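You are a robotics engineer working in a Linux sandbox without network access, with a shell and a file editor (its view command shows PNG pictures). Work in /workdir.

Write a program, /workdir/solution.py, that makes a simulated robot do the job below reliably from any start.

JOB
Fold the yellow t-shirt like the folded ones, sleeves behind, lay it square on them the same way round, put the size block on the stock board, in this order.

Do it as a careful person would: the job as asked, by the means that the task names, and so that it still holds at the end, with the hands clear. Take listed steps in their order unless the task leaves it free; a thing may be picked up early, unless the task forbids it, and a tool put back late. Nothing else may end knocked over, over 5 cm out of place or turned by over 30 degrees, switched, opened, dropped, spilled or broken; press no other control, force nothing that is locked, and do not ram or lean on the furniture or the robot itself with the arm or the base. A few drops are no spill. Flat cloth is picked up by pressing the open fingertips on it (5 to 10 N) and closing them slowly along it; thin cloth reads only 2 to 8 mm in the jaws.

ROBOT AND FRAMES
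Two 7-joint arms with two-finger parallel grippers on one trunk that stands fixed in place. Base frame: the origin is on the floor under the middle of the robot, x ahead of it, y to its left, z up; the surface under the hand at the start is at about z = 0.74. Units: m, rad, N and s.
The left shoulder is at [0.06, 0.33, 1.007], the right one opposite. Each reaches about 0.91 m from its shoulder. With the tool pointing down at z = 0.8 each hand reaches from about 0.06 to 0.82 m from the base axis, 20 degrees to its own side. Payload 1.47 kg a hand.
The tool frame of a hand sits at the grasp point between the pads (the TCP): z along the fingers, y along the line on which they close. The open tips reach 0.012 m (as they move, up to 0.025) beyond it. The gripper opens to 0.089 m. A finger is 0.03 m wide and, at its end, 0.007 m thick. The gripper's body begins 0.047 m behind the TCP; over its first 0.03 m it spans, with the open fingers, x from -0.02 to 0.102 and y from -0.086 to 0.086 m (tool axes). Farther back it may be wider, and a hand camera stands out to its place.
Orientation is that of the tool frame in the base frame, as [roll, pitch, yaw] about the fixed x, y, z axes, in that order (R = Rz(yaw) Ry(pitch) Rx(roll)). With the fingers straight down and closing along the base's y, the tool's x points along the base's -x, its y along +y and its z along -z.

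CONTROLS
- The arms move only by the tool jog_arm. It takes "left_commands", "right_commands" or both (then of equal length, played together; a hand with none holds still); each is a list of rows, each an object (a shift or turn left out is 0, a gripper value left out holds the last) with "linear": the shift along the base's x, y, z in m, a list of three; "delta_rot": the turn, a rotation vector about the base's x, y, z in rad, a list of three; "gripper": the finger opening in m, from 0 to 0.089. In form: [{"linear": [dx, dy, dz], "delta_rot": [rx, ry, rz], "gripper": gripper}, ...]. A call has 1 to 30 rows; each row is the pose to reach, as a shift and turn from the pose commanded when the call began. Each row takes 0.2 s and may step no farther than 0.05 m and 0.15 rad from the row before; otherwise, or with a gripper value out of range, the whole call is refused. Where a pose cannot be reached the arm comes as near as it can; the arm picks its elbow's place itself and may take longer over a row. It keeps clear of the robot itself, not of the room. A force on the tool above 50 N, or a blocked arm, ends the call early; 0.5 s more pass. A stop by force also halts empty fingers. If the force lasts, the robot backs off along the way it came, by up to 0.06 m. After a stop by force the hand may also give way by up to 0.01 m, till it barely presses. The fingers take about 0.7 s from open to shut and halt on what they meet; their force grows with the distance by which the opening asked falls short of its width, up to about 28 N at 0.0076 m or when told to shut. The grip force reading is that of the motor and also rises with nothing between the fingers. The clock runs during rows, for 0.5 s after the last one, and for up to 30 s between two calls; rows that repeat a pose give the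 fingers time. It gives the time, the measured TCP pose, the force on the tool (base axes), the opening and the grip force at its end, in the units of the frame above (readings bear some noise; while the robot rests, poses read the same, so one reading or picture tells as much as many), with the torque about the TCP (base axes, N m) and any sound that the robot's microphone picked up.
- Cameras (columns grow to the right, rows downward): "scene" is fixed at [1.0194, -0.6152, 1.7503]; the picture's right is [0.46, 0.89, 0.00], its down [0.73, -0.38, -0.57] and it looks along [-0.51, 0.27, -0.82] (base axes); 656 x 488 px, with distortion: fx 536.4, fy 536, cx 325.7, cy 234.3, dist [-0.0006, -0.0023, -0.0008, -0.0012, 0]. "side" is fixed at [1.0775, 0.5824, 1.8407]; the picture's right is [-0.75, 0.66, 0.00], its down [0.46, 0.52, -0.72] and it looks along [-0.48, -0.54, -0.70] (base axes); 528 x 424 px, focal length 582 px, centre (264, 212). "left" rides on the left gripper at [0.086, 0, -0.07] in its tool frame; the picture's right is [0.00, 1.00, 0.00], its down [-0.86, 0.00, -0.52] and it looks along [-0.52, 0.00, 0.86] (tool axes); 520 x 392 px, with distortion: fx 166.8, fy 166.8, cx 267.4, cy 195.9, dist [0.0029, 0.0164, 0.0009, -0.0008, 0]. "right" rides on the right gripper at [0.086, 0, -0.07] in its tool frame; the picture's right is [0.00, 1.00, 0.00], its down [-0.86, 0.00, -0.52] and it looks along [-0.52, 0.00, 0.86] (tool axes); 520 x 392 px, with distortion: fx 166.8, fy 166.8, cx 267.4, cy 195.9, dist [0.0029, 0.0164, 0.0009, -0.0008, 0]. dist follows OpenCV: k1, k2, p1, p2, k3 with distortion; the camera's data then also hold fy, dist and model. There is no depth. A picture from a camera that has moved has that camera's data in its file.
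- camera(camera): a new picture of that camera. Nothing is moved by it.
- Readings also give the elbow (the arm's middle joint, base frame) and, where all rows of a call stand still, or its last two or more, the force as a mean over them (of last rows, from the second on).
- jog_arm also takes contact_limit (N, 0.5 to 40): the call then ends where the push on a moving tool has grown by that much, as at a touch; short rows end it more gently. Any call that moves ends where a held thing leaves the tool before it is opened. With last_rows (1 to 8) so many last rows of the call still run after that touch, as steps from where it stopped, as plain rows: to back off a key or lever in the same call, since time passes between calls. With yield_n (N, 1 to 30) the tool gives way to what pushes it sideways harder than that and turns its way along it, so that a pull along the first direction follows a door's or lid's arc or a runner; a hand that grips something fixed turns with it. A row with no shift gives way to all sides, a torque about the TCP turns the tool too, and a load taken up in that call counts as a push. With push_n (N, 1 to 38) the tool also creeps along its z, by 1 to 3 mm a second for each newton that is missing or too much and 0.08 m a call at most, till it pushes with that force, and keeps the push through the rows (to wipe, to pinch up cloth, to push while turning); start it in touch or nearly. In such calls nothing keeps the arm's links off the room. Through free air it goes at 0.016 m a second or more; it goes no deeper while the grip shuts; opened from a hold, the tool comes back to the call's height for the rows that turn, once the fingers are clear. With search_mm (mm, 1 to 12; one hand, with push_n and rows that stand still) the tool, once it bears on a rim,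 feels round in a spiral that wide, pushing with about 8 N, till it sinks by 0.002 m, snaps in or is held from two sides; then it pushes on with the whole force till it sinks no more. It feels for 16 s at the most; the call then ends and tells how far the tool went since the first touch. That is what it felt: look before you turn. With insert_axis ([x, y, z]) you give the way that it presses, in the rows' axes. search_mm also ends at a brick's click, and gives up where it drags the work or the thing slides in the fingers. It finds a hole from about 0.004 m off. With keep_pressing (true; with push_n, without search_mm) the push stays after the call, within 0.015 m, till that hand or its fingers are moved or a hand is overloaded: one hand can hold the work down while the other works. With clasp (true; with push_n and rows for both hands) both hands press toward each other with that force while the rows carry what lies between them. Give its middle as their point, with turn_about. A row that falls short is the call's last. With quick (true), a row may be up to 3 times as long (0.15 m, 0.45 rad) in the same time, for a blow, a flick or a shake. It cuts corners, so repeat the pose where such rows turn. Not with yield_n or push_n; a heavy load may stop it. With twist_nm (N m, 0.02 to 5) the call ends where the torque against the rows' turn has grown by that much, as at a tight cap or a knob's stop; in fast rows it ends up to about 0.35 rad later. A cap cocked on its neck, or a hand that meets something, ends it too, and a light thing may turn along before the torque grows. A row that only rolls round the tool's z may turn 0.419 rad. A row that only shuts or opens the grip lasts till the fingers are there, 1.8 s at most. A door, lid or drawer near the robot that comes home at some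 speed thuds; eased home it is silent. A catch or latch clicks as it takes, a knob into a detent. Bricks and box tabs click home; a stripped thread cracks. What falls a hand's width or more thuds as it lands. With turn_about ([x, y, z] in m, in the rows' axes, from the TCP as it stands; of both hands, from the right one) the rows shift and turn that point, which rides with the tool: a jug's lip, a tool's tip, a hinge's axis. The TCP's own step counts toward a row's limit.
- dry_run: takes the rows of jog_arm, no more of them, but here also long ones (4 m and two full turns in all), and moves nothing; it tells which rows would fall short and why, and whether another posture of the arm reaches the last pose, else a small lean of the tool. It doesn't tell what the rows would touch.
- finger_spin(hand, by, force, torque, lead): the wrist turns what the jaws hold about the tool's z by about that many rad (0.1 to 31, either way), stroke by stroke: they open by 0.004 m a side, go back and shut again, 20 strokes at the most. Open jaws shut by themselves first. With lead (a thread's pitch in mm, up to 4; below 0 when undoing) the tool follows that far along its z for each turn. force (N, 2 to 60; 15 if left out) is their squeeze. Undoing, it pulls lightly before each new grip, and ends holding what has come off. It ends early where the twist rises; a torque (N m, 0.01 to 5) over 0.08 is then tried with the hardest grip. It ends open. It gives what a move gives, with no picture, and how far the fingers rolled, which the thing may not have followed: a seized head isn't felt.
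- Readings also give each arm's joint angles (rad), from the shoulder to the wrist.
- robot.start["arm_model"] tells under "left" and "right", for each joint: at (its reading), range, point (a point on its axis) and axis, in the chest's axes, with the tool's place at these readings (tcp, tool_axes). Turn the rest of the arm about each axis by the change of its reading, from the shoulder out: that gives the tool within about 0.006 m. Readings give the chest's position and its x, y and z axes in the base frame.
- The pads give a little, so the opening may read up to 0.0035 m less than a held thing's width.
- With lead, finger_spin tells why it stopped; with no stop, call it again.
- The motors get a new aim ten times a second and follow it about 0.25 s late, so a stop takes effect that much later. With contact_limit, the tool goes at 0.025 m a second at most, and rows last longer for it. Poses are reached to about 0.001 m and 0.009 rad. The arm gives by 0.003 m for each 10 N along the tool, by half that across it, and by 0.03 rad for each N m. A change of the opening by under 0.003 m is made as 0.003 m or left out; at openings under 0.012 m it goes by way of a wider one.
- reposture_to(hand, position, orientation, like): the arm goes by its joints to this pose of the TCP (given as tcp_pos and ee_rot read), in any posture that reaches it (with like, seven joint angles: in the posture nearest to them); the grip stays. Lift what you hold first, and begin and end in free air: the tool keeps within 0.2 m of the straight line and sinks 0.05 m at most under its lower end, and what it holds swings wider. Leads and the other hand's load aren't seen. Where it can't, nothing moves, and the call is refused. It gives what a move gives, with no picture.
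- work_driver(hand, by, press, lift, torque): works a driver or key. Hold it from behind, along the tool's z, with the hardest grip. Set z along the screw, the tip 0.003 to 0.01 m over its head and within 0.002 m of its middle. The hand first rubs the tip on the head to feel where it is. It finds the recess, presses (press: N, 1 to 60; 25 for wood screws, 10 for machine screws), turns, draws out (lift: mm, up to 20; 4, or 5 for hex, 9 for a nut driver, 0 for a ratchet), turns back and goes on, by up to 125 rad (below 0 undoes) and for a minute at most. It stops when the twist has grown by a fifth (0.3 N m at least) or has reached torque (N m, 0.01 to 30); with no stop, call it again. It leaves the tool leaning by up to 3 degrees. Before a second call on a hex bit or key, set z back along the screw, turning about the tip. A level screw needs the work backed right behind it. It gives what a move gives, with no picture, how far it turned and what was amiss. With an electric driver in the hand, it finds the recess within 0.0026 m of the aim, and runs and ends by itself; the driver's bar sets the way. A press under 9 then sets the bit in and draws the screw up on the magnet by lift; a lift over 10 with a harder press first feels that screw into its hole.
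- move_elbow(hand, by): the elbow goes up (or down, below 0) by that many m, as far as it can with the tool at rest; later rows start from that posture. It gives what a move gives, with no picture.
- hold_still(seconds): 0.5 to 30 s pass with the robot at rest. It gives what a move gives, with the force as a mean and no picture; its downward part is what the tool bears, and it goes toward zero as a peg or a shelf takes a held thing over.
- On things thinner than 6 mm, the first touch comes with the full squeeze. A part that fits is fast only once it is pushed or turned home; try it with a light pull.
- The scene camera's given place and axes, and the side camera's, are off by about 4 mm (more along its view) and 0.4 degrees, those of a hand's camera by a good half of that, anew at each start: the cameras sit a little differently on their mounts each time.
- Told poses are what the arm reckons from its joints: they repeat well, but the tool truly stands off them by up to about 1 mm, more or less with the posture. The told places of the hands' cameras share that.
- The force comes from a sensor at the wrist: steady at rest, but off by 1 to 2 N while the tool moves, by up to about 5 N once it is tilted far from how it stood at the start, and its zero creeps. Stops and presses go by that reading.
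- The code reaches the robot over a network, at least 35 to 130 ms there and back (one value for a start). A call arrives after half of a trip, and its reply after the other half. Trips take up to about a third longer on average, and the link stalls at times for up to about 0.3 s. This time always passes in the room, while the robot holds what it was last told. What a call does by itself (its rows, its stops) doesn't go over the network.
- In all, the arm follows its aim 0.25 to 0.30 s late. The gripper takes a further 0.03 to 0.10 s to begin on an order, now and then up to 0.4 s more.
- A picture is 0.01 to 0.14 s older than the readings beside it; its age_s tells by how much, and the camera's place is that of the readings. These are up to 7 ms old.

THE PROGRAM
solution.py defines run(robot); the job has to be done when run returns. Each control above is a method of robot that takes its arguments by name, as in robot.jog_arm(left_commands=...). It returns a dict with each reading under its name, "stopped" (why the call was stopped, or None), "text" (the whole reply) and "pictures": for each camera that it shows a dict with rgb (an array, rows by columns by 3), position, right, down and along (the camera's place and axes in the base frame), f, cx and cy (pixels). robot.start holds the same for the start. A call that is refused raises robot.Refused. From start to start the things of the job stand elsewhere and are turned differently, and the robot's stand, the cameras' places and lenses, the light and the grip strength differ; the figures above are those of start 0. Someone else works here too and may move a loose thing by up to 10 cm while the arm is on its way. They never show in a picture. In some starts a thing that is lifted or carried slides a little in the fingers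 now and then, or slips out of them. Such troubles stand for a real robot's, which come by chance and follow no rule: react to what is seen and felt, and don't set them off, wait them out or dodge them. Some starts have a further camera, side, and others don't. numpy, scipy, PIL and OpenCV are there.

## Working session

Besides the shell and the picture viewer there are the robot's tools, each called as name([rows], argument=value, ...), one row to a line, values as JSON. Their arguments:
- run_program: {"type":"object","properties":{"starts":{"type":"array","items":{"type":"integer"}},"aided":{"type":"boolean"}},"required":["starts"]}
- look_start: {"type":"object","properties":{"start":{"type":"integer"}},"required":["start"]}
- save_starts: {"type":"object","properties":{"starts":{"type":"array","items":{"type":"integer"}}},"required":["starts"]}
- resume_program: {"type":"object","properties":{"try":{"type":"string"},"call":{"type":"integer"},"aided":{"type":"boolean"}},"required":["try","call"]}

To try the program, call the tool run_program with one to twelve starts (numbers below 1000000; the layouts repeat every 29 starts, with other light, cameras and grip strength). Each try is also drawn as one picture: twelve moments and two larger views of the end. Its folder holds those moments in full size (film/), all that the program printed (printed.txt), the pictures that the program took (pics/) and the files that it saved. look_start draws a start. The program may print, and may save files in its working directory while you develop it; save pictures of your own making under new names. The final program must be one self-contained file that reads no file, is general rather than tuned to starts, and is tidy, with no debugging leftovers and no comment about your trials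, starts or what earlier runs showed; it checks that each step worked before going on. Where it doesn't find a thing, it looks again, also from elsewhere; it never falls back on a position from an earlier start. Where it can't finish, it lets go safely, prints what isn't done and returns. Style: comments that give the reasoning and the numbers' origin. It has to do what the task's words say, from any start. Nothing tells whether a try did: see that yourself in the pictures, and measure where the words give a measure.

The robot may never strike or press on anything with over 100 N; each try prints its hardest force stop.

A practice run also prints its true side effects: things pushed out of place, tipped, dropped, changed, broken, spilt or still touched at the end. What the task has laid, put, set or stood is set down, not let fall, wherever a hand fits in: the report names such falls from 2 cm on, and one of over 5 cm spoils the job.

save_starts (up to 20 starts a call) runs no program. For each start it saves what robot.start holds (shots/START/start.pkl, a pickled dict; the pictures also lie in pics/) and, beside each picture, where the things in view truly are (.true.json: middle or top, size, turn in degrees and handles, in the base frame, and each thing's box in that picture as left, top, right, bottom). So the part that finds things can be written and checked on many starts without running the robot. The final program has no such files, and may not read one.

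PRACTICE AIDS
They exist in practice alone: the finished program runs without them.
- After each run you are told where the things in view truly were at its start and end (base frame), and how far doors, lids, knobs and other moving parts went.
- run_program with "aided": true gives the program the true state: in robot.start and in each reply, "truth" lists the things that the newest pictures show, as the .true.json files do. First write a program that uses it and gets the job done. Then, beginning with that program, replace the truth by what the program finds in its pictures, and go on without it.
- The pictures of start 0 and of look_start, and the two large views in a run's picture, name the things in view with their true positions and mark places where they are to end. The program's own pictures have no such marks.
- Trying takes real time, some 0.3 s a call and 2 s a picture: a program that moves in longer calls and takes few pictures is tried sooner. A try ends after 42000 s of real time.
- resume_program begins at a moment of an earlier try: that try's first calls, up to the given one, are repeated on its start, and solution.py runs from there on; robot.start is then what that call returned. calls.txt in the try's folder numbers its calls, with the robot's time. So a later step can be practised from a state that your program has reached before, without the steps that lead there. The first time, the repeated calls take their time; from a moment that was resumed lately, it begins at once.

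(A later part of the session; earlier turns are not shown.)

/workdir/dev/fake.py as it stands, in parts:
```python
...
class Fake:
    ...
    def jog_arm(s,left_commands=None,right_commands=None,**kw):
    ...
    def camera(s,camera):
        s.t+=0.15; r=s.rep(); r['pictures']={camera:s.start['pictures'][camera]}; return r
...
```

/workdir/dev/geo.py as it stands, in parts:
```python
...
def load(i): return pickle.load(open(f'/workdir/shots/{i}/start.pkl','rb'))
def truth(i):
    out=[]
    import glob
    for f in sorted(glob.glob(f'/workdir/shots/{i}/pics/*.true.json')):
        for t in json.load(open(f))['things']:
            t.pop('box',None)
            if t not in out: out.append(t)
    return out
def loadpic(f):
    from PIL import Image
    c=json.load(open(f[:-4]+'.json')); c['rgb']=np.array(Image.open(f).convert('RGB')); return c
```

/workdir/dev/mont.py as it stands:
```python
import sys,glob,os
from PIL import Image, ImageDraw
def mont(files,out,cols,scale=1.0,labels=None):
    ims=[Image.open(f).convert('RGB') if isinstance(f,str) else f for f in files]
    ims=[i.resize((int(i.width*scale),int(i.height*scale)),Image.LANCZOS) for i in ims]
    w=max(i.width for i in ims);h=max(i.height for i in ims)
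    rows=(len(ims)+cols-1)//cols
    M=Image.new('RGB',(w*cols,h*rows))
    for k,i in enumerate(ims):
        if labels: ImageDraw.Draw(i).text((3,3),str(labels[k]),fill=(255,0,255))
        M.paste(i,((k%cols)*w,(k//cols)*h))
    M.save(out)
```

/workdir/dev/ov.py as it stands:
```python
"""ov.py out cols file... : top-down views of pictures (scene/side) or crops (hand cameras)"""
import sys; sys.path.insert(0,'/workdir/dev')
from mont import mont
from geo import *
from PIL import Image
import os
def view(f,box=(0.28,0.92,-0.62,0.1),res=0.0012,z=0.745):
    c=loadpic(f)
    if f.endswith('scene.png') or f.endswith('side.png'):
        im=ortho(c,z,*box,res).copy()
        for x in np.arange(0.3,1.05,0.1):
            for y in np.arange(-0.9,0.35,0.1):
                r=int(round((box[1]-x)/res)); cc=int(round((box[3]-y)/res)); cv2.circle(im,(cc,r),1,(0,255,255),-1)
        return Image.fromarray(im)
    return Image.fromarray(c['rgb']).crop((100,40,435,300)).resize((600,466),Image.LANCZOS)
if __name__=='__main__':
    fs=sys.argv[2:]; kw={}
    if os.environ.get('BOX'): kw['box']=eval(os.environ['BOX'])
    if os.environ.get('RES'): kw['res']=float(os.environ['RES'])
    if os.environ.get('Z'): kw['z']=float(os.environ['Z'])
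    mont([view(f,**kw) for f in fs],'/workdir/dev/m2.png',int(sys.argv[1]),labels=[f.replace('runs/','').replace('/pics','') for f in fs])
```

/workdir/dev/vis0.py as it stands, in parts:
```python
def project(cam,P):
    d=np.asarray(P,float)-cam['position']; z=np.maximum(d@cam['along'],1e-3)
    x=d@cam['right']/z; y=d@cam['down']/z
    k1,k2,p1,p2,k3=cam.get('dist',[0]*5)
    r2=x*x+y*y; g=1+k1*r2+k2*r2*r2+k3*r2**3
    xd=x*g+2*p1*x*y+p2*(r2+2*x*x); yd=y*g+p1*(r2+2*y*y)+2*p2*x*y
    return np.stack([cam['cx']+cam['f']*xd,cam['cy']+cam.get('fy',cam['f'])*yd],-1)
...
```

View /workdir/dev/m2.png

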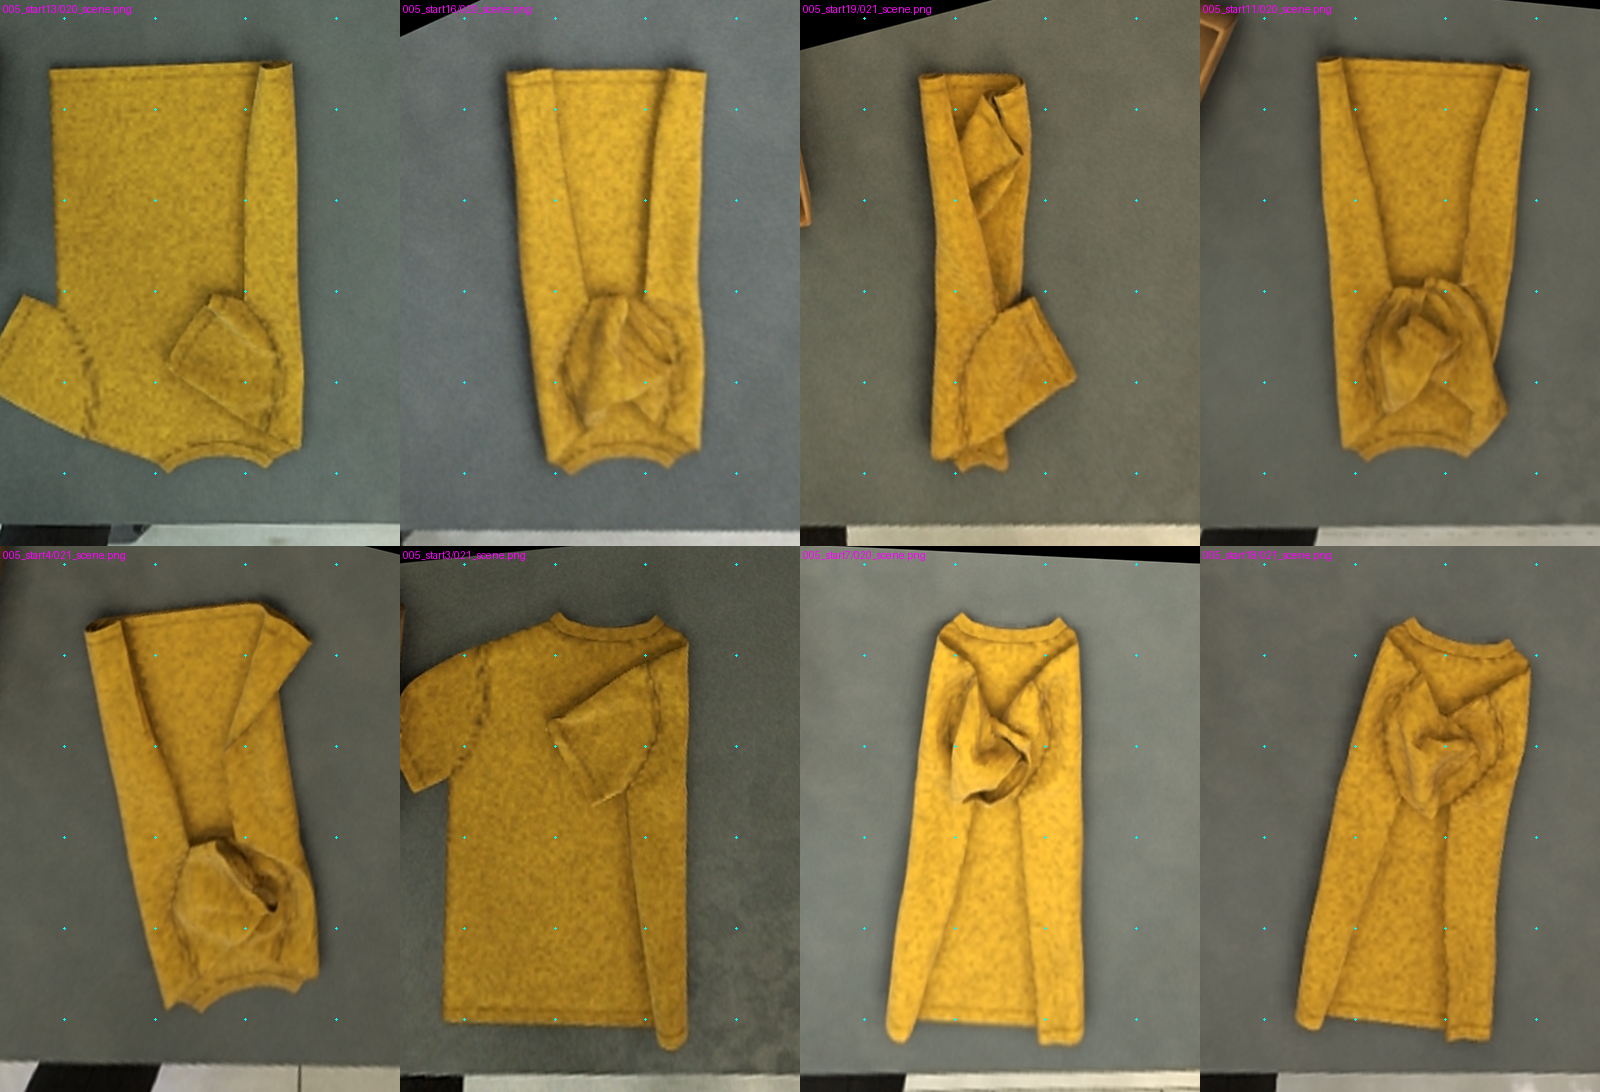

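```bash
cd /workdir; python3 - <<'E'
import sys,glob; sys.path.insert(0,'dev')
from ov import *
ims=[];lab=[]
for i in (16,11,18):
    f=sorted(glob.glob(f'runs/005_start{i}/pics/*scene.png'))
    ims.append(view(f[4],(0.42,0.80,-0.44,-0.06),0.001,0.75)); lab.append(f[4])
    for k,P in ((3,[0.65,-0.26,0.78]),(5,[0.62,-0.26,0.92]),(6,[0.72,-0.68,0.92]),(-1,[0.62,-0.68,0.8])):
        c=loadpic(f[k]); u,v=project(c,P); r=110
        ims.append(Image.fromarray(c['rgb']).crop((u-r,v-r,u+r,v+r)).resize((380,380),Image.LANCZOS)); lab.append(f[k][-14:])
mont(ims,'dev/m2.png',5,labels=lab)
E
grep -h STOP runs/005_start3/printed.txt | cut -c1-400
```

```text
STOP stopped in row 6 (right hand): the force on the tool passed its limit at 66 N (the readings are from after the stop); the commanded pose is now the measured one
above t=14.7 real 603 STOPPED | l [0.3005, 0.2997, 1.0001] F[0.0, 0.0, 0.0] w0.0889 | r [0.7346, 0.0017, 0.8066] F[-0.4, -1.2, 0.9] w0.0252
```

View /workdir/dev/m2.png

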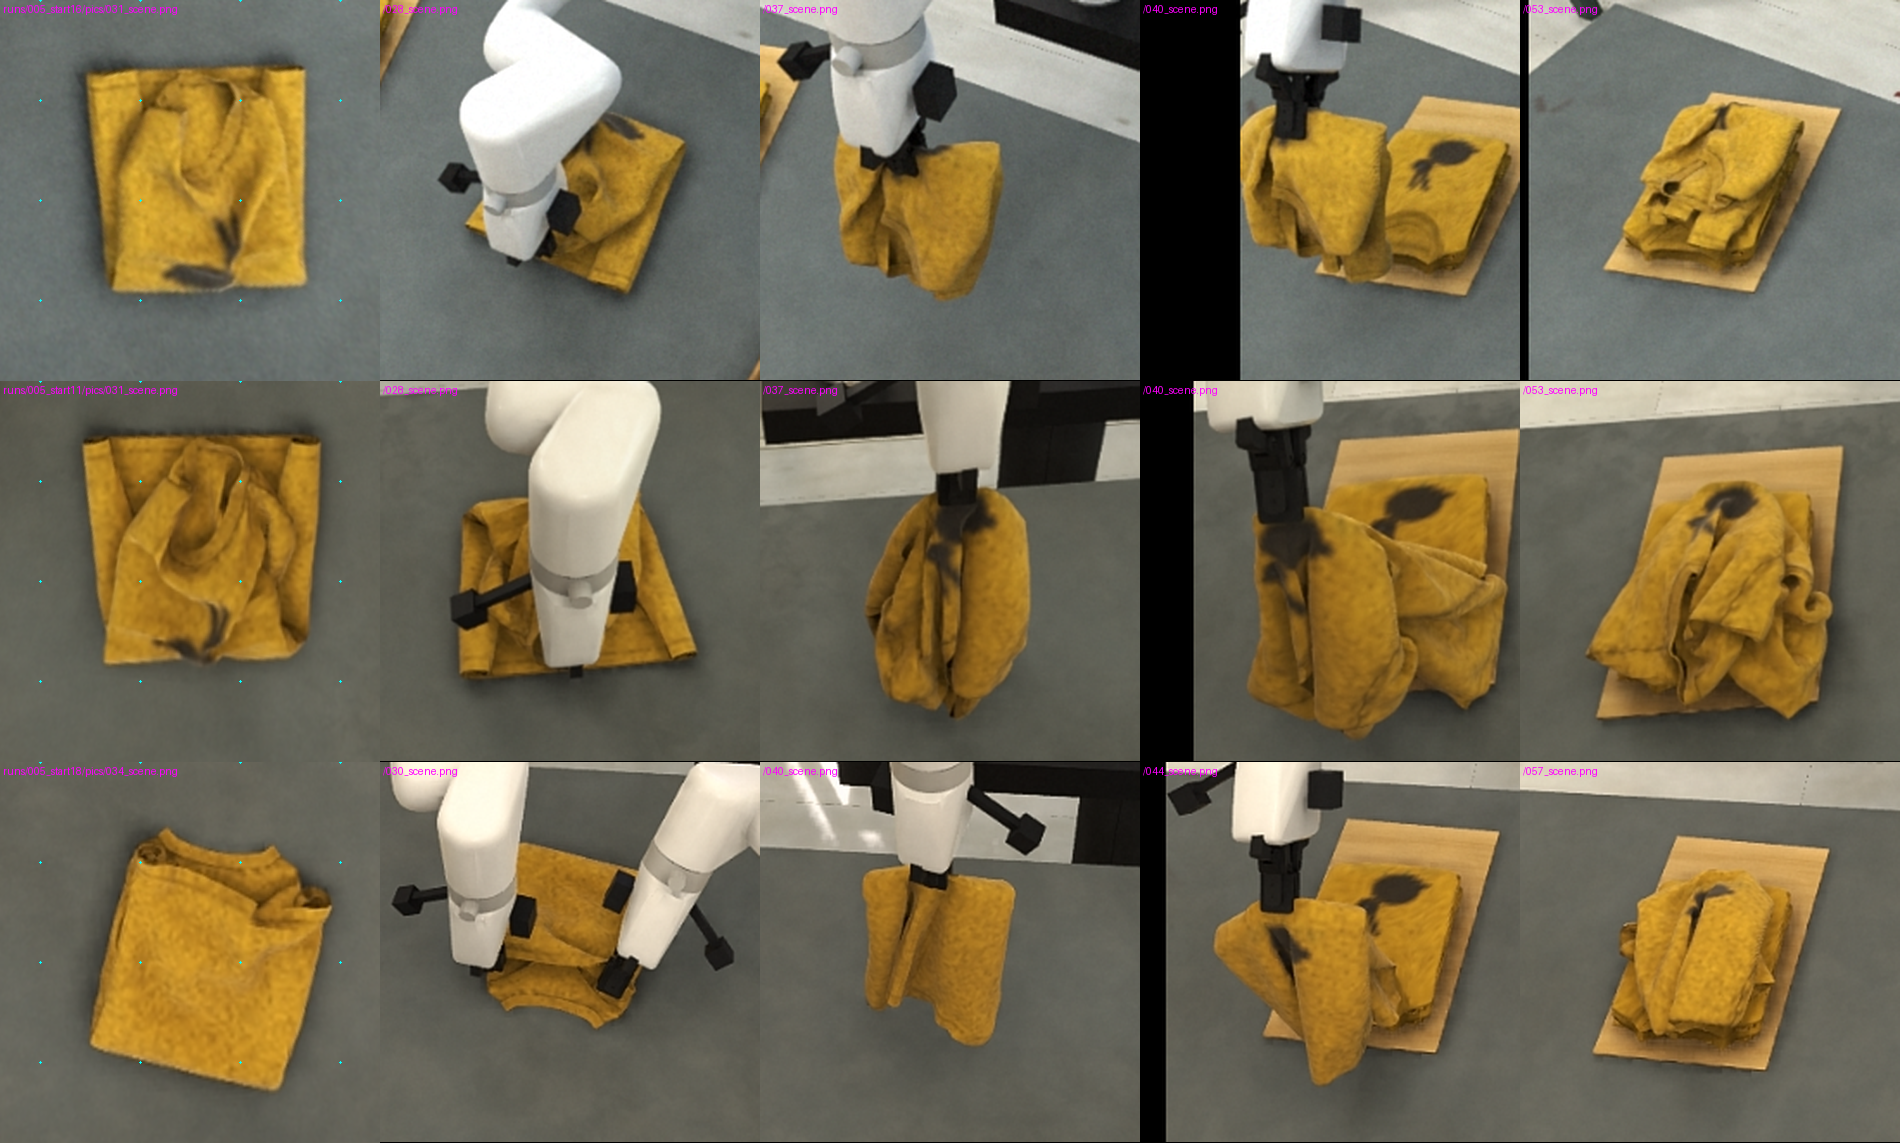

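```bash
cd /workdir
cat > dev/core.py <<'E'
import cv2
import numpy as np
from scipy.spatial.transform import Rotation

HANDS = ("left", "right")
UP = np.array([0.0, 0.0, 1.0])
TABLE = 0.74
PILE = 0.047
REACH = 0.638


class GiveUp(Exception):
    """A step cannot be finished."""


# ---------------------------------------------------------------- geometry

def unit(v):
    v = np.asarray(v, float)
    return v / np.linalg.norm(v)


def heading(deg):
    return np.array([np.cos(np.radians(deg)), np.sin(np.radians(deg)), 0.0])


def angle_of(v):
    return float(np.degrees(np.arctan2(v[1], v[0])))


def wrap(deg):
    return (deg + 180.0) % 360.0 - 180.0


def turn(axis, deg):
    return Rotation.from_rotvec(np.asarray(axis, float) * np.radians(deg)).as_matrix()


def leaning(toward, deg):
    """The turn that makes fingers that hang down point by deg toward a level direction."""
    return turn(np.cross(-UP, toward), deg)


def upright(yaw):
    """Fingers down. At yaw 0 or 180 they close along y, at 90 or 270 along x."""
    return turn(UP, yaw) @ np.diag([-1.0, 1.0, -1.0])


def yaw_of(rot):
    """Yaw of the tool once its lean is taken out, within the wrist's range."""
    swing = Rotation.align_vectors([-UP], [rot[:, 2]])[0].as_matrix()
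    return (angle_of(-(swing @ rot)[:, 0]) + 20.0) % 360.0 - 20.0


def tip_length(opening):
    """How far the fingertips stand beyond the TCP; the linkage swings them out as it shuts."""
    return np.interp(opening, [0, 0.03, 0.05, 0.07, 0.089], [0.025, 0.0245, 0.0225, 0.018, 0.012])


class Frame:
    """A level frame on the table: u along a thing, v to the left of it, heights from the table."""

    def __init__(self, origin, angle):
        self.origin = np.array([origin[0], origin[1], TABLE])
        self.angle = float(angle)
        self.u, self.v = heading(angle), heading(angle + 90.0)

    def at(self, u, v, height=0.0):
        return self.origin + u * self.u + v * self.v + height * UP

    def local(self, points):
        d = np.asarray(points)[..., :2] - self.origin[:2]
        return np.stack([d @ self.u[:2], d @ self.v[:2]], -1)

    def toward(self, other, share):
        return Frame(self.origin + share * (other.origin - self.origin),
                     self.angle + share * wrap(other.angle - self.angle))


# ------------------------------------------------------------------ vision

def project(cam, points):
    d = np.asarray(points, float) - cam["position"]
    depth = np.maximum(d @ cam["along"], 1e-3)
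    x, y = np.clip(d @ cam["right"] / depth, -3, 3), np.clip(d @ cam["down"] / depth, -3, 3)
    k1, k2, p1, p2, k3 = cam.get("dist", np.zeros(5))
    r2 = x * x + y * y
    gain = 1 + r2 * (k1 + r2 * (k2 + r2 * k3))
    xd = x * gain + 2 * p1 * x * y + p2 * (r2 + 2 * x * x)
    yd = y * gain + p1 * (r2 + 2 * y * y) + 2 * p2 * x * y
    return np.stack([cam["cx"] + cam["f"] * xd, cam["cy"] + cam.get("fy", cam["f"]) * yd], -1)


class TopView:
    """A picture laid out on a level plane, as seen from above, and sorted by colour."""

    def __init__(self, cam, height, centre, half, step=0.0015):
        self.step = step
        axes = [np.arange(c - h, c + h, step) for c, h in zip(centre[:2], np.broadcast_to(half, 2))]
        self.xy = np.stack(np.meshgrid(*axes, indexing="ij"), -1)
        plane = np.dstack([self.xy, np.full(self.xy.shape[:2], TABLE + height)])
        px = project(cam, plane).astype(np.float32)
        rows, cols = cam["rgb"].shape[:2]
        self.seen = ((px >= 1) & (px <= (cols - 2, rows - 2))).all(2)
        smooth = cv2.GaussianBlur(cam["rgb"].astype(np.float32), (0, 0), 0.7) + 1
        rgb = cv2.remap(smooth, px[..., 0], px[..., 1], cv2.INTER_LINEAR)
        self.rgb = rgb
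        plain = self.seen & (rgb.min(2) > 0.68 * rgb.max(2)) & (rgb.min(2) > 40)
        grey = np.median(rgb[plain], 0) if plain.sum() > 200 else np.array([100.0, 102.0, 92.0])
        r, g, b = np.moveaxis(rgb / grey, 2, 0)
        self.light = g
        yellowish = self.seen & (g > 0.55 * r)
        core = self.tidy(yellowish & (b < 0.44 * g))
        rim = cv2.dilate(core.astype(np.uint8), np.ones((5, 5))) > 0
        self.cloth = core | (rim & yellowish & (b < 0.5 * g))
        self.wood = self.tidy(yellowish & (b < 0.7 * r) & ~self.cloth)
        self.red = self.tidy(self.seen & (g < 0.48 * r) & (b < 0.48 * r) & (r > 0.35))
        self.table = self.seen & (b > 0.75 * r) & (g > 0.4) & (g < 1.55)

    @staticmethod
    def tidy(mask):
        return cv2.morphologyEx(mask.astype(np.uint8), cv2.MORPH_OPEN, np.ones((3, 3))) > 0

    def blobs(self, mask, least_area, gap=5):
        """Each connected patch of the mask, holes filled, as a mask; the largest first."""
        shut = cv2.morphologyEx(mask.astype(np.uint8), cv2.MORPH_CLOSE, np.ones((gap, gap)))
        outlines = cv2.findContours(shut, cv2.RETR_EXTERNAL, cv2.CHAIN_APPROX_SIMPLE)[0]
        return [cv2.drawContours(np.zeros_like(shut), [c], 0, 1, -1) > 0
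                for c in sorted(outlines, key=cv2.contourArea, reverse=True)
                if cv2.contourArea(c) * self.step ** 2 > least_area]

    def cloth_at(self, place, least_area=0.002):
        """The points of the patch of cloth nearest to a place, or None."""
        found = [self.xy[m] for m in self.blobs(self.cloth, least_area)]
        return min(found, key=lambda p: np.linalg.norm(p - place[:2], axis=1).min(), default=None)


def farthest(points, direction):
    """The corner of a patch in a direction: the mean of its outermost 1.5 mm."""
    reach = points @ unit(direction[:2])
    return np.r_[points[reach > reach.max() - 0.0015].mean(0), TABLE]


def sides(frame, points, lo, hi):
    """Rows of (u, right edge, left edge) for twelve slices across a patch."""
    u, v = frame.local(points).T
    cuts = np.linspace(lo, hi, 13)
    slices = [((a + b) / 2, v[(u >= a) & (u < b)]) for a, b in zip(cuts, cuts[1:])]
    return np.array([(mid, s.min(), s.max()) for mid, s in slices if len(s)])


def square_up(points, angle, span=(0.1, 0.85)):
    """The frame in the middle of a patch whose two long sides run about along angle."""
    frame = Frame(points.mean(0), angle)
    for _ in range(3):
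        u = frame.local(points)[:, 0]
        edges = sides(frame, points, *(u.min() + np.ptp(u) * np.array(span)))
        slope, offset = np.polyfit(edges[:, 0], edges[:, 1:].mean(1), 1)
        frame = Frame(frame.at((u.min() + u.max()) / 2, offset), frame.angle + np.degrees(np.arctan(slope)))
    return frame, np.ptp(frame.local(points)[:, 0]), edges[:, 2] - edges[:, 1]


def open_shirt(points):
    """The frame of a shirt that lies open, u toward the collar, and its length."""
    centre = points.mean(0)
    sample = points[::7] - centre
    cells = np.zeros((200, 200), bool)
    cells[tuple(((points - centre) / 0.005 + 100).astype(int).clip(0, 199).T)] = True

    def mirrored(angle):
        across = heading(angle + 90)[:2]
        image = sample - 2 * np.outer(sample @ across, across)
        return cells[tuple((image / 0.005 + 100).astype(int).clip(0, 199).T)].mean()

    angle = max(np.arange(0.0, 180.0, 2.0), key=mirrored)
    u, v = Frame(centre, angle).local(points).T
    if u[abs(v) > 0.85 * abs(v).max()].mean() < 0:
        angle += 180
    return square_up(points, angle, (0.05, 0.48))[:2]


# ------------------------------------------------------------------ motion

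class Arms:
    """Moves the hands. A pose is (fingertip point, rotation, opening or None)."""

    def __init__(self, robot):
        self.robot, self.reply = robot, robot.start
        chest = np.array(robot.start["chest position"])
        self.shoulder = {h: chest + robot.start["arm_model"][h]["point"][0] for h in HANDS}
        self.aim = {h: self.measured(h) for h in HANDS}
        self.opening = {h: self.width(h) for h in HANDS}

    def measured(self, hand):
        return (np.array(self.reply[hand + "_tcp_pos"]),
                Rotation.from_euler("xyz", self.reply[hand + "_ee_rot"]).as_matrix())

    def width(self, hand):
        return self.reply[hand + "_width"]

    def rot(self, hand):
        return self.aim[hand][1]

    def tip(self, hand):
        return self.aim[hand][0] + self.rot(hand)[:, 2] * tip_length(self.opening[hand])

    def picture(self, camera):
        return self.robot.camera(camera=camera)["pictures"][camera]

    def reaches(self, hand, tip, rot):
        d = tip - 0.272 * rot[:, 2] - self.shoulder[hand]
        along = d @ rot[:, 2]
        return np.hypot(along, np.linalg.norm(d - along * rot[:, 2]) - 0.076) <= REACH

    def outward(self, hand, place):
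        return heading(angle_of(place - self.shoulder[hand]))

    def within_reach(self, hand, tip, rot, level_tips=False):
        """rot, leant away from the shoulder just as far as the arm needs to reach the tip."""
        toward = self.outward(hand, tip)
        if level_tips:
            across = np.cross(rot[:, 1], UP)
            toward = unit(across) * np.sign(across @ toward)
        for deg in np.arange(0.0, 40.0 if level_tips else 75.0):
            leant = leaning(toward, deg) @ rot
            if self.reaches(hand, tip, leant):
                break
        return leant

    def play(self, paths, **options):
        """Runs one pose a row. Gives False if the call was stopped early."""
        for first in range(0, len(next(iter(paths.values()))), 30):
            commands, ends = {}, {}
            for hand, path in paths.items():
                place, rot0 = self.aim[hand]
                rows = commands[hand + "_commands"] = []
                for tip, rot, opening in path[first:first + 30]:
                    if opening is not None:
                        self.opening[hand] = opening
                    tcp = tip - rot[:, 2] * tip_length(self.opening[hand])
                    rows.append({"linear": (tcp - place).tolist(),
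                                 "delta_rot": Rotation.from_matrix(rot @ rot0.T).as_rotvec().tolist(),
                                 "gripper": float(np.clip(self.opening[hand], 0.0, 0.089))})
                ends[hand] = (tcp, rot)
            self.reply = self.robot.jog_arm(**commands, **options)
            for hand, end in ends.items():
                now = self.measured(hand)
                astray = np.linalg.norm(now[0] - end[0]) > 0.008
                self.aim[hand] = now if self.reply["stopped"] or "push_n" in options or astray else end
                if astray and not self.reply["stopped"]: LOG("ASTRAY", hand, np.round(end[0], 3), np.round(now[0], 3), self.reply["text"][-300:])  #DEV
            if self.reply["stopped"]:
                LOG("STOP", self.reply["stopped"])  #DEV
                return False
        return True

    def move(self, ways, step=0.045, swing=0.14, **options):
        """Goes through each hand's waypoints together, in rows of at most step (m) and swing (rad)."""
        paths = {h: [] for h in ways}
        last = {h: (self.tip(h), self.rot(h), self.opening[h]) for h in ways}
        for poses in zip(*ways.values()):
            legs, count = {}, 1
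            for hand, (tip, rot, opening) in zip(ways, poses):
                tip0, rot0, opening0 = last[hand]
                rot = rot0 if rot is None else rot
                opening = opening0 if opening is None else opening
                spin = Rotation.from_matrix(rot @ rot0.T).as_rotvec()
                travel = np.linalg.norm(tip - tip0) + 0.025 * np.linalg.norm(spin) + abs(tip_length(opening) - tip_length(opening0))
                count = max(count, int(np.ceil(travel / step)), int(np.ceil(np.linalg.norm(spin) / swing)))
                legs[hand] = (tip0, tip - tip0, rot0, spin, opening0, opening - opening0)
                last[hand] = (np.asarray(tip, float), rot, opening)
            for hand, (tip0, shift, rot0, spin, opening0, wider) in legs.items():
                paths[hand] += [(tip0 + s * shift, Rotation.from_rotvec(s * spin).as_matrix() @ rot0, opening0 + s * wider)
                                for s in np.arange(1, count + 1) / count]
        return self.play(paths, **options)

    def fly(self, goals, height=0.10):
        """Takes empty hands through free air, turning the wrists the way that their range allows."""
        ways = {}
        for hand, (tip, rot, opening) in goals.items():
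            tip0, rot0 = self.tip(hand), self.rot(hand)
            level = max(TABLE + height, min(tip0[2], tip[2]))
            start, end = np.r_[tip0[:2], max(tip0[2], level)], np.r_[tip[:2], max(tip[2], level)]
            yaw0, yaw1 = yaw_of(rot0), yaw_of(rot)
            ways[hand] = [(start, rot0, None)]
            for share in (1 / 3, 2 / 3):
                place = start + share * (end - start)
                ways[hand].append((place, self.within_reach(hand, place, upright(yaw0 + share * (yaw1 - yaw0))), None))
            ways[hand] += [(end, rot, opening), (tip, rot, opening)]
        if not self.move(ways, step=0.08, swing=0.36, quick=True):
            raise GiveUp("a hand met something on its way")
E
python3 - <<'E'
import sys; sys.path.insert(0,'/workdir/dev')
from geo import load,truth
import numpy as np
from core import *
for i in range(29):
    d=load(i);T=truth(i); c=d['pictures']['scene']
    V=TopView(c,0.003,(0.65,-0.3),(0.42,0.72),0.002)
    B=V.blobs(V.cloth,0.015); P=V.xy[B[0]]
    F,L=open_shirt(P)
    t=[t for t in T if t['name']=='yellow t-shirt'][0]; oc=np.array(t['own_corners']); o=(oc[0]+oc[1])/2; a=angle_of(np.array(t['neck'])-o)
    G=Frame(o,a)
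    tips=[F.local(farthest(P,F.u*0.1+s*F.v)) for s in(1,-1)]; hems=[F.local(farthest(P,-F.u+s*F.v)) for s in (1,-1)]
    # table edge
    cols=(abs(V.xy[0,:,1]-F.origin[1])<0.3); on=(V.table|V.cloth|V.wood)[:,cols]
    print(i,[round(m.sum()*4e-6,3) for m in B],'dang %.1f'%wrap(F.angle-a),np.round(G.local(F.origin),3),'L %.3f'%L,np.round(np.r_[tips[0],tips[1],hems[0],hems[1]],3),[round(m.sum()*4e-6,4) for m in V.blobs(V.red,0.0003)],[round(m.sum()*4e-6,3) for m in V.blobs(V.wood,0.004)])
E
```

```text
0 [np.float64(0.159), np.float64(0.043)] dang 0.0 [ 0.219 -0.01 ] L 0.450 [ 0.111  0.258  0.115 -0.256 -0.219  0.162 -0.221 -0.161] [np.float64(0.0023)] [np.float64(0.075), np.float64(0.072)]
1 [np.float64(0.157), np.float64(0.042)] dang 0.3 [0.224 0.007] L 0.445 [ 0.116  0.255  0.113 -0.255 -0.22   0.162 -0.219 -0.162] [np.float64(0.0026)] [np.float64(0.071), np.float64(0.047)]
2 [np.float64(0.155), np.float64(0.045)] dang -0.1 [ 0.217 -0.002] L 0.441 [ 0.114  0.254  0.113 -0.253 -0.218  0.161 -0.217 -0.162] [np.float64(0.0025)] [np.float64(0.052), np.float64(0.027)]
3 [np.float64(0.161), np.float64(0.046)] dang -0.3 [0.217 0.009] L 0.453 [ 0.114  0.26   0.116 -0.258 -0.222  0.163 -0.222 -0.16 ] [np.float64(0.0025)] [np.float64(0.075), np.float64(0.028)]
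4 [np.float64(0.155), np.float64(0.046)] dang -0.6 [0.22  0.002] L 0.444 [ 0.114  0.253  0.111 -0.252 -0.22   0.16  -0.219 -0.16 ] [np.float64(0.0031)] [np.float64(0.037), np.float64(0.028)]
5 [np.float64(0.158), np.float64(0.042)] dang -0.3 [0.223 0.001] L 0.447 [ 0.113  0.256  0.113 -0.258 -0.218  0.162 -0.22  -0.16 ] [np.float64(0.0024)] [np.float64(0.055), np.float64(0.033)]
6 [np.float64(0.157), np.float64(0.04)] dang 0.1 [0.227 0.003] L 0.446 [ 0.111  0.257  0.114 -0.255 -0.22   0.16  -0.218 -0.16 ] [np.float64(0.0024)] [np.float64(0.074), np.float64(0.03)]
7 [np.float64(0.158), np.float64(0.044)] dang -0.1 [0.217 0.007] L 0.452 [ 0.112  0.257  0.117 -0.254 -0.222  0.16  -0.218 -0.16 ] [np.float64(0.0027)] [np.float64(0.057), np.float64(0.029)]
8 [np.float64(0.153), np.float64(0.045)] dang 0.3 [ 0.236 -0.016] L 0.443 [ 0.111  0.255  0.111 -0.25  -0.213  0.158 -0.218 -0.156] [np.float64(0.0029)] [np.float64(0.071), np.float64(0.017)]
9 [np.float64(0.155), np.float64(0.043)] dang 0.3 [0.222 0.006] L 0.442 [ 0.115  0.253  0.115 -0.252 -0.217  0.161 -0.217 -0.162] [np.float64(0.0022)] [np.float64(0.071), np.float64(0.028)]
10 [np.float64(0.159), np.float64(0.04)] dang -0.3 [0.218 0.003] L 0.451 [ 0.113  0.258  0.116 -0.255 -0.222  0.16  -0.219 -0.161] [np.float64(0.0026)] [np.float64(0.071), np.float64(0.065)]
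11 [np.float64(0.159), np.float64(0.044)] dang -0.0 [ 0.225 -0.005] L 0.449 [ 0.115  0.256  0.116 -0.256 -0.221  0.164 -0.22  -0.163] [np.float64(0.0025)] [np.float64(0.068), np.float64(0.028)]
12 [np.float64(0.158), np.float64(0.045)] dang -0.1 [ 0.225 -0.003] L 0.446 [ 0.116  0.255  0.113 -0.254 -0.219  0.162 -0.22  -0.163] [np.float64(0.0028)] [np.float64(0.076), np.float64(0.034)]
13 [np.float64(0.158), np.float64(0.043)] dang 0.2 [0.223 0.003] L 0.446 [ 0.115  0.257  0.114 -0.256 -0.219  0.164 -0.218 -0.164] [np.float64(0.0023)] [np.float64(0.072), np.float64(0.028)]
14 [np.float64(0.156), np.float64(0.043)] dang 0.1 [ 0.224 -0.002] L 0.444 [ 0.112  0.256  0.115 -0.254 -0.219  0.159 -0.217 -0.16 ] [np.float64(0.0024)] [np.float64(0.067), np.float64(0.027)]
15 [np.float64(0.153), np.float64(0.045)] dang 0.7 [ 0.225 -0.01 ] L 0.442 [ 0.111  0.255  0.112 -0.25  -0.216  0.159 -0.217 -0.157] [np.float64(0.0031)] [np.float64(0.042), np.float64(0.024)]
16 [np.float64(0.157), np.float64(0.044)] dang 0.3 [ 0.23  -0.001] L 0.445 [ 0.115  0.254  0.113 -0.256 -0.217  0.163 -0.219 -0.162] [np.float64(0.002)] [np.float64(0.043), np.float64(0.033)]
17 [np.float64(0.155), np.float64(0.042)] dang 0.2 [0.214 0.003] L 0.443 [ 0.114  0.253  0.112 -0.254 -0.217  0.162 -0.218 -0.16 ] [np.float64(0.002)] [np.float64(0.076), np.float64(0.07)]
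18 [np.float64(0.158), np.float64(0.043)] dang -0.1 [0.218 0.001] L 0.448 [ 0.114  0.256  0.113 -0.256 -0.219  0.162 -0.22  -0.16 ] [np.float64(0.0022)] [np.float64(0.071), np.float64(0.028)]
19 [np.float64(0.157), np.float64(0.043)] dang 0.5 [0.224 0.013] L 0.446 [ 0.116  0.257  0.113 -0.254 -0.218  0.162 -0.22  -0.162] [np.float64(0.0024)] [np.float64(0.047), np.float64(0.034)]
20 [np.float64(0.154), np.float64(0.042)] dang 0.5 [0.22  0.006] L 0.441 [ 0.113  0.252  0.109 -0.256 -0.216  0.161 -0.216 -0.16 ] [np.float64(0.0028)] [np.float64(0.065), np.float64(0.018)]
21 [np.float64(0.154), np.float64(0.041)] dang 0.6 [0.228 0.013] L 0.441 [ 0.112  0.253  0.111 -0.253 -0.217  0.16  -0.217 -0.16 ] [np.float64(0.0022)] [np.float64(0.078), np.float64(0.02)]
22 [np.float64(0.156), np.float64(0.041)] dang -0.1 [0.228 0.   ] L 0.445 [ 0.111  0.257  0.113 -0.255 -0.218  0.159 -0.217 -0.158] [np.float64(0.0027)] [np.float64(0.062), np.float64(0.03)]
23 [np.float64(0.155), np.float64(0.045)] dang 0.5 [0.216 0.006] L 0.443 [ 0.114  0.254  0.111 -0.254 -0.217  0.163 -0.218 -0.162] [np.float64(0.0024)] [np.float64(0.047), np.float64(0.025)]
24 [np.float64(0.155), np.float64(0.045)] dang 0.1 [ 0.228 -0.001] L 0.446 [ 0.116  0.255  0.112 -0.254 -0.217  0.159 -0.218 -0.158] [np.float64(0.0026)] [np.float64(0.043), np.float64(0.034)]
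25 [np.float64(0.157), np.float64(0.044)] dang 0.1 [0.216 0.005] L 0.445 [ 0.116  0.256  0.114 -0.255 -0.219  0.163 -0.219 -0.163] [np.float64(0.0021)] [np.float64(0.03), np.float64(0.026)]
26 [np.float64(0.157), np.float64(0.043)] dang 0.0 [0.213 0.003] L 0.445 [ 0.116  0.257  0.114 -0.254 -0.219  0.162 -0.217 -0.164] [np.float64(0.0022)] [np.float64(0.071), np.float64(0.029)]
27 [np.float64(0.15), np.float64(0.042)] dang -0.3 [ 0.208 -0.011] L 0.436 [ 0.107  0.252  0.112 -0.25  -0.214  0.16  -0.213 -0.159] [np.float64(0.0022)] [np.float64(0.035), np.float64(0.029)]
28 [np.float64(0.158), np.float64(0.044)] dang -0.2 [0.231 0.001] L 0.447 [ 0.117  0.257  0.114 -0.255 -0.219  0.162 -0.219 -0.162] [np.float64(0.0022)] [np.float64(0.055), np.float64(0.028)]
```

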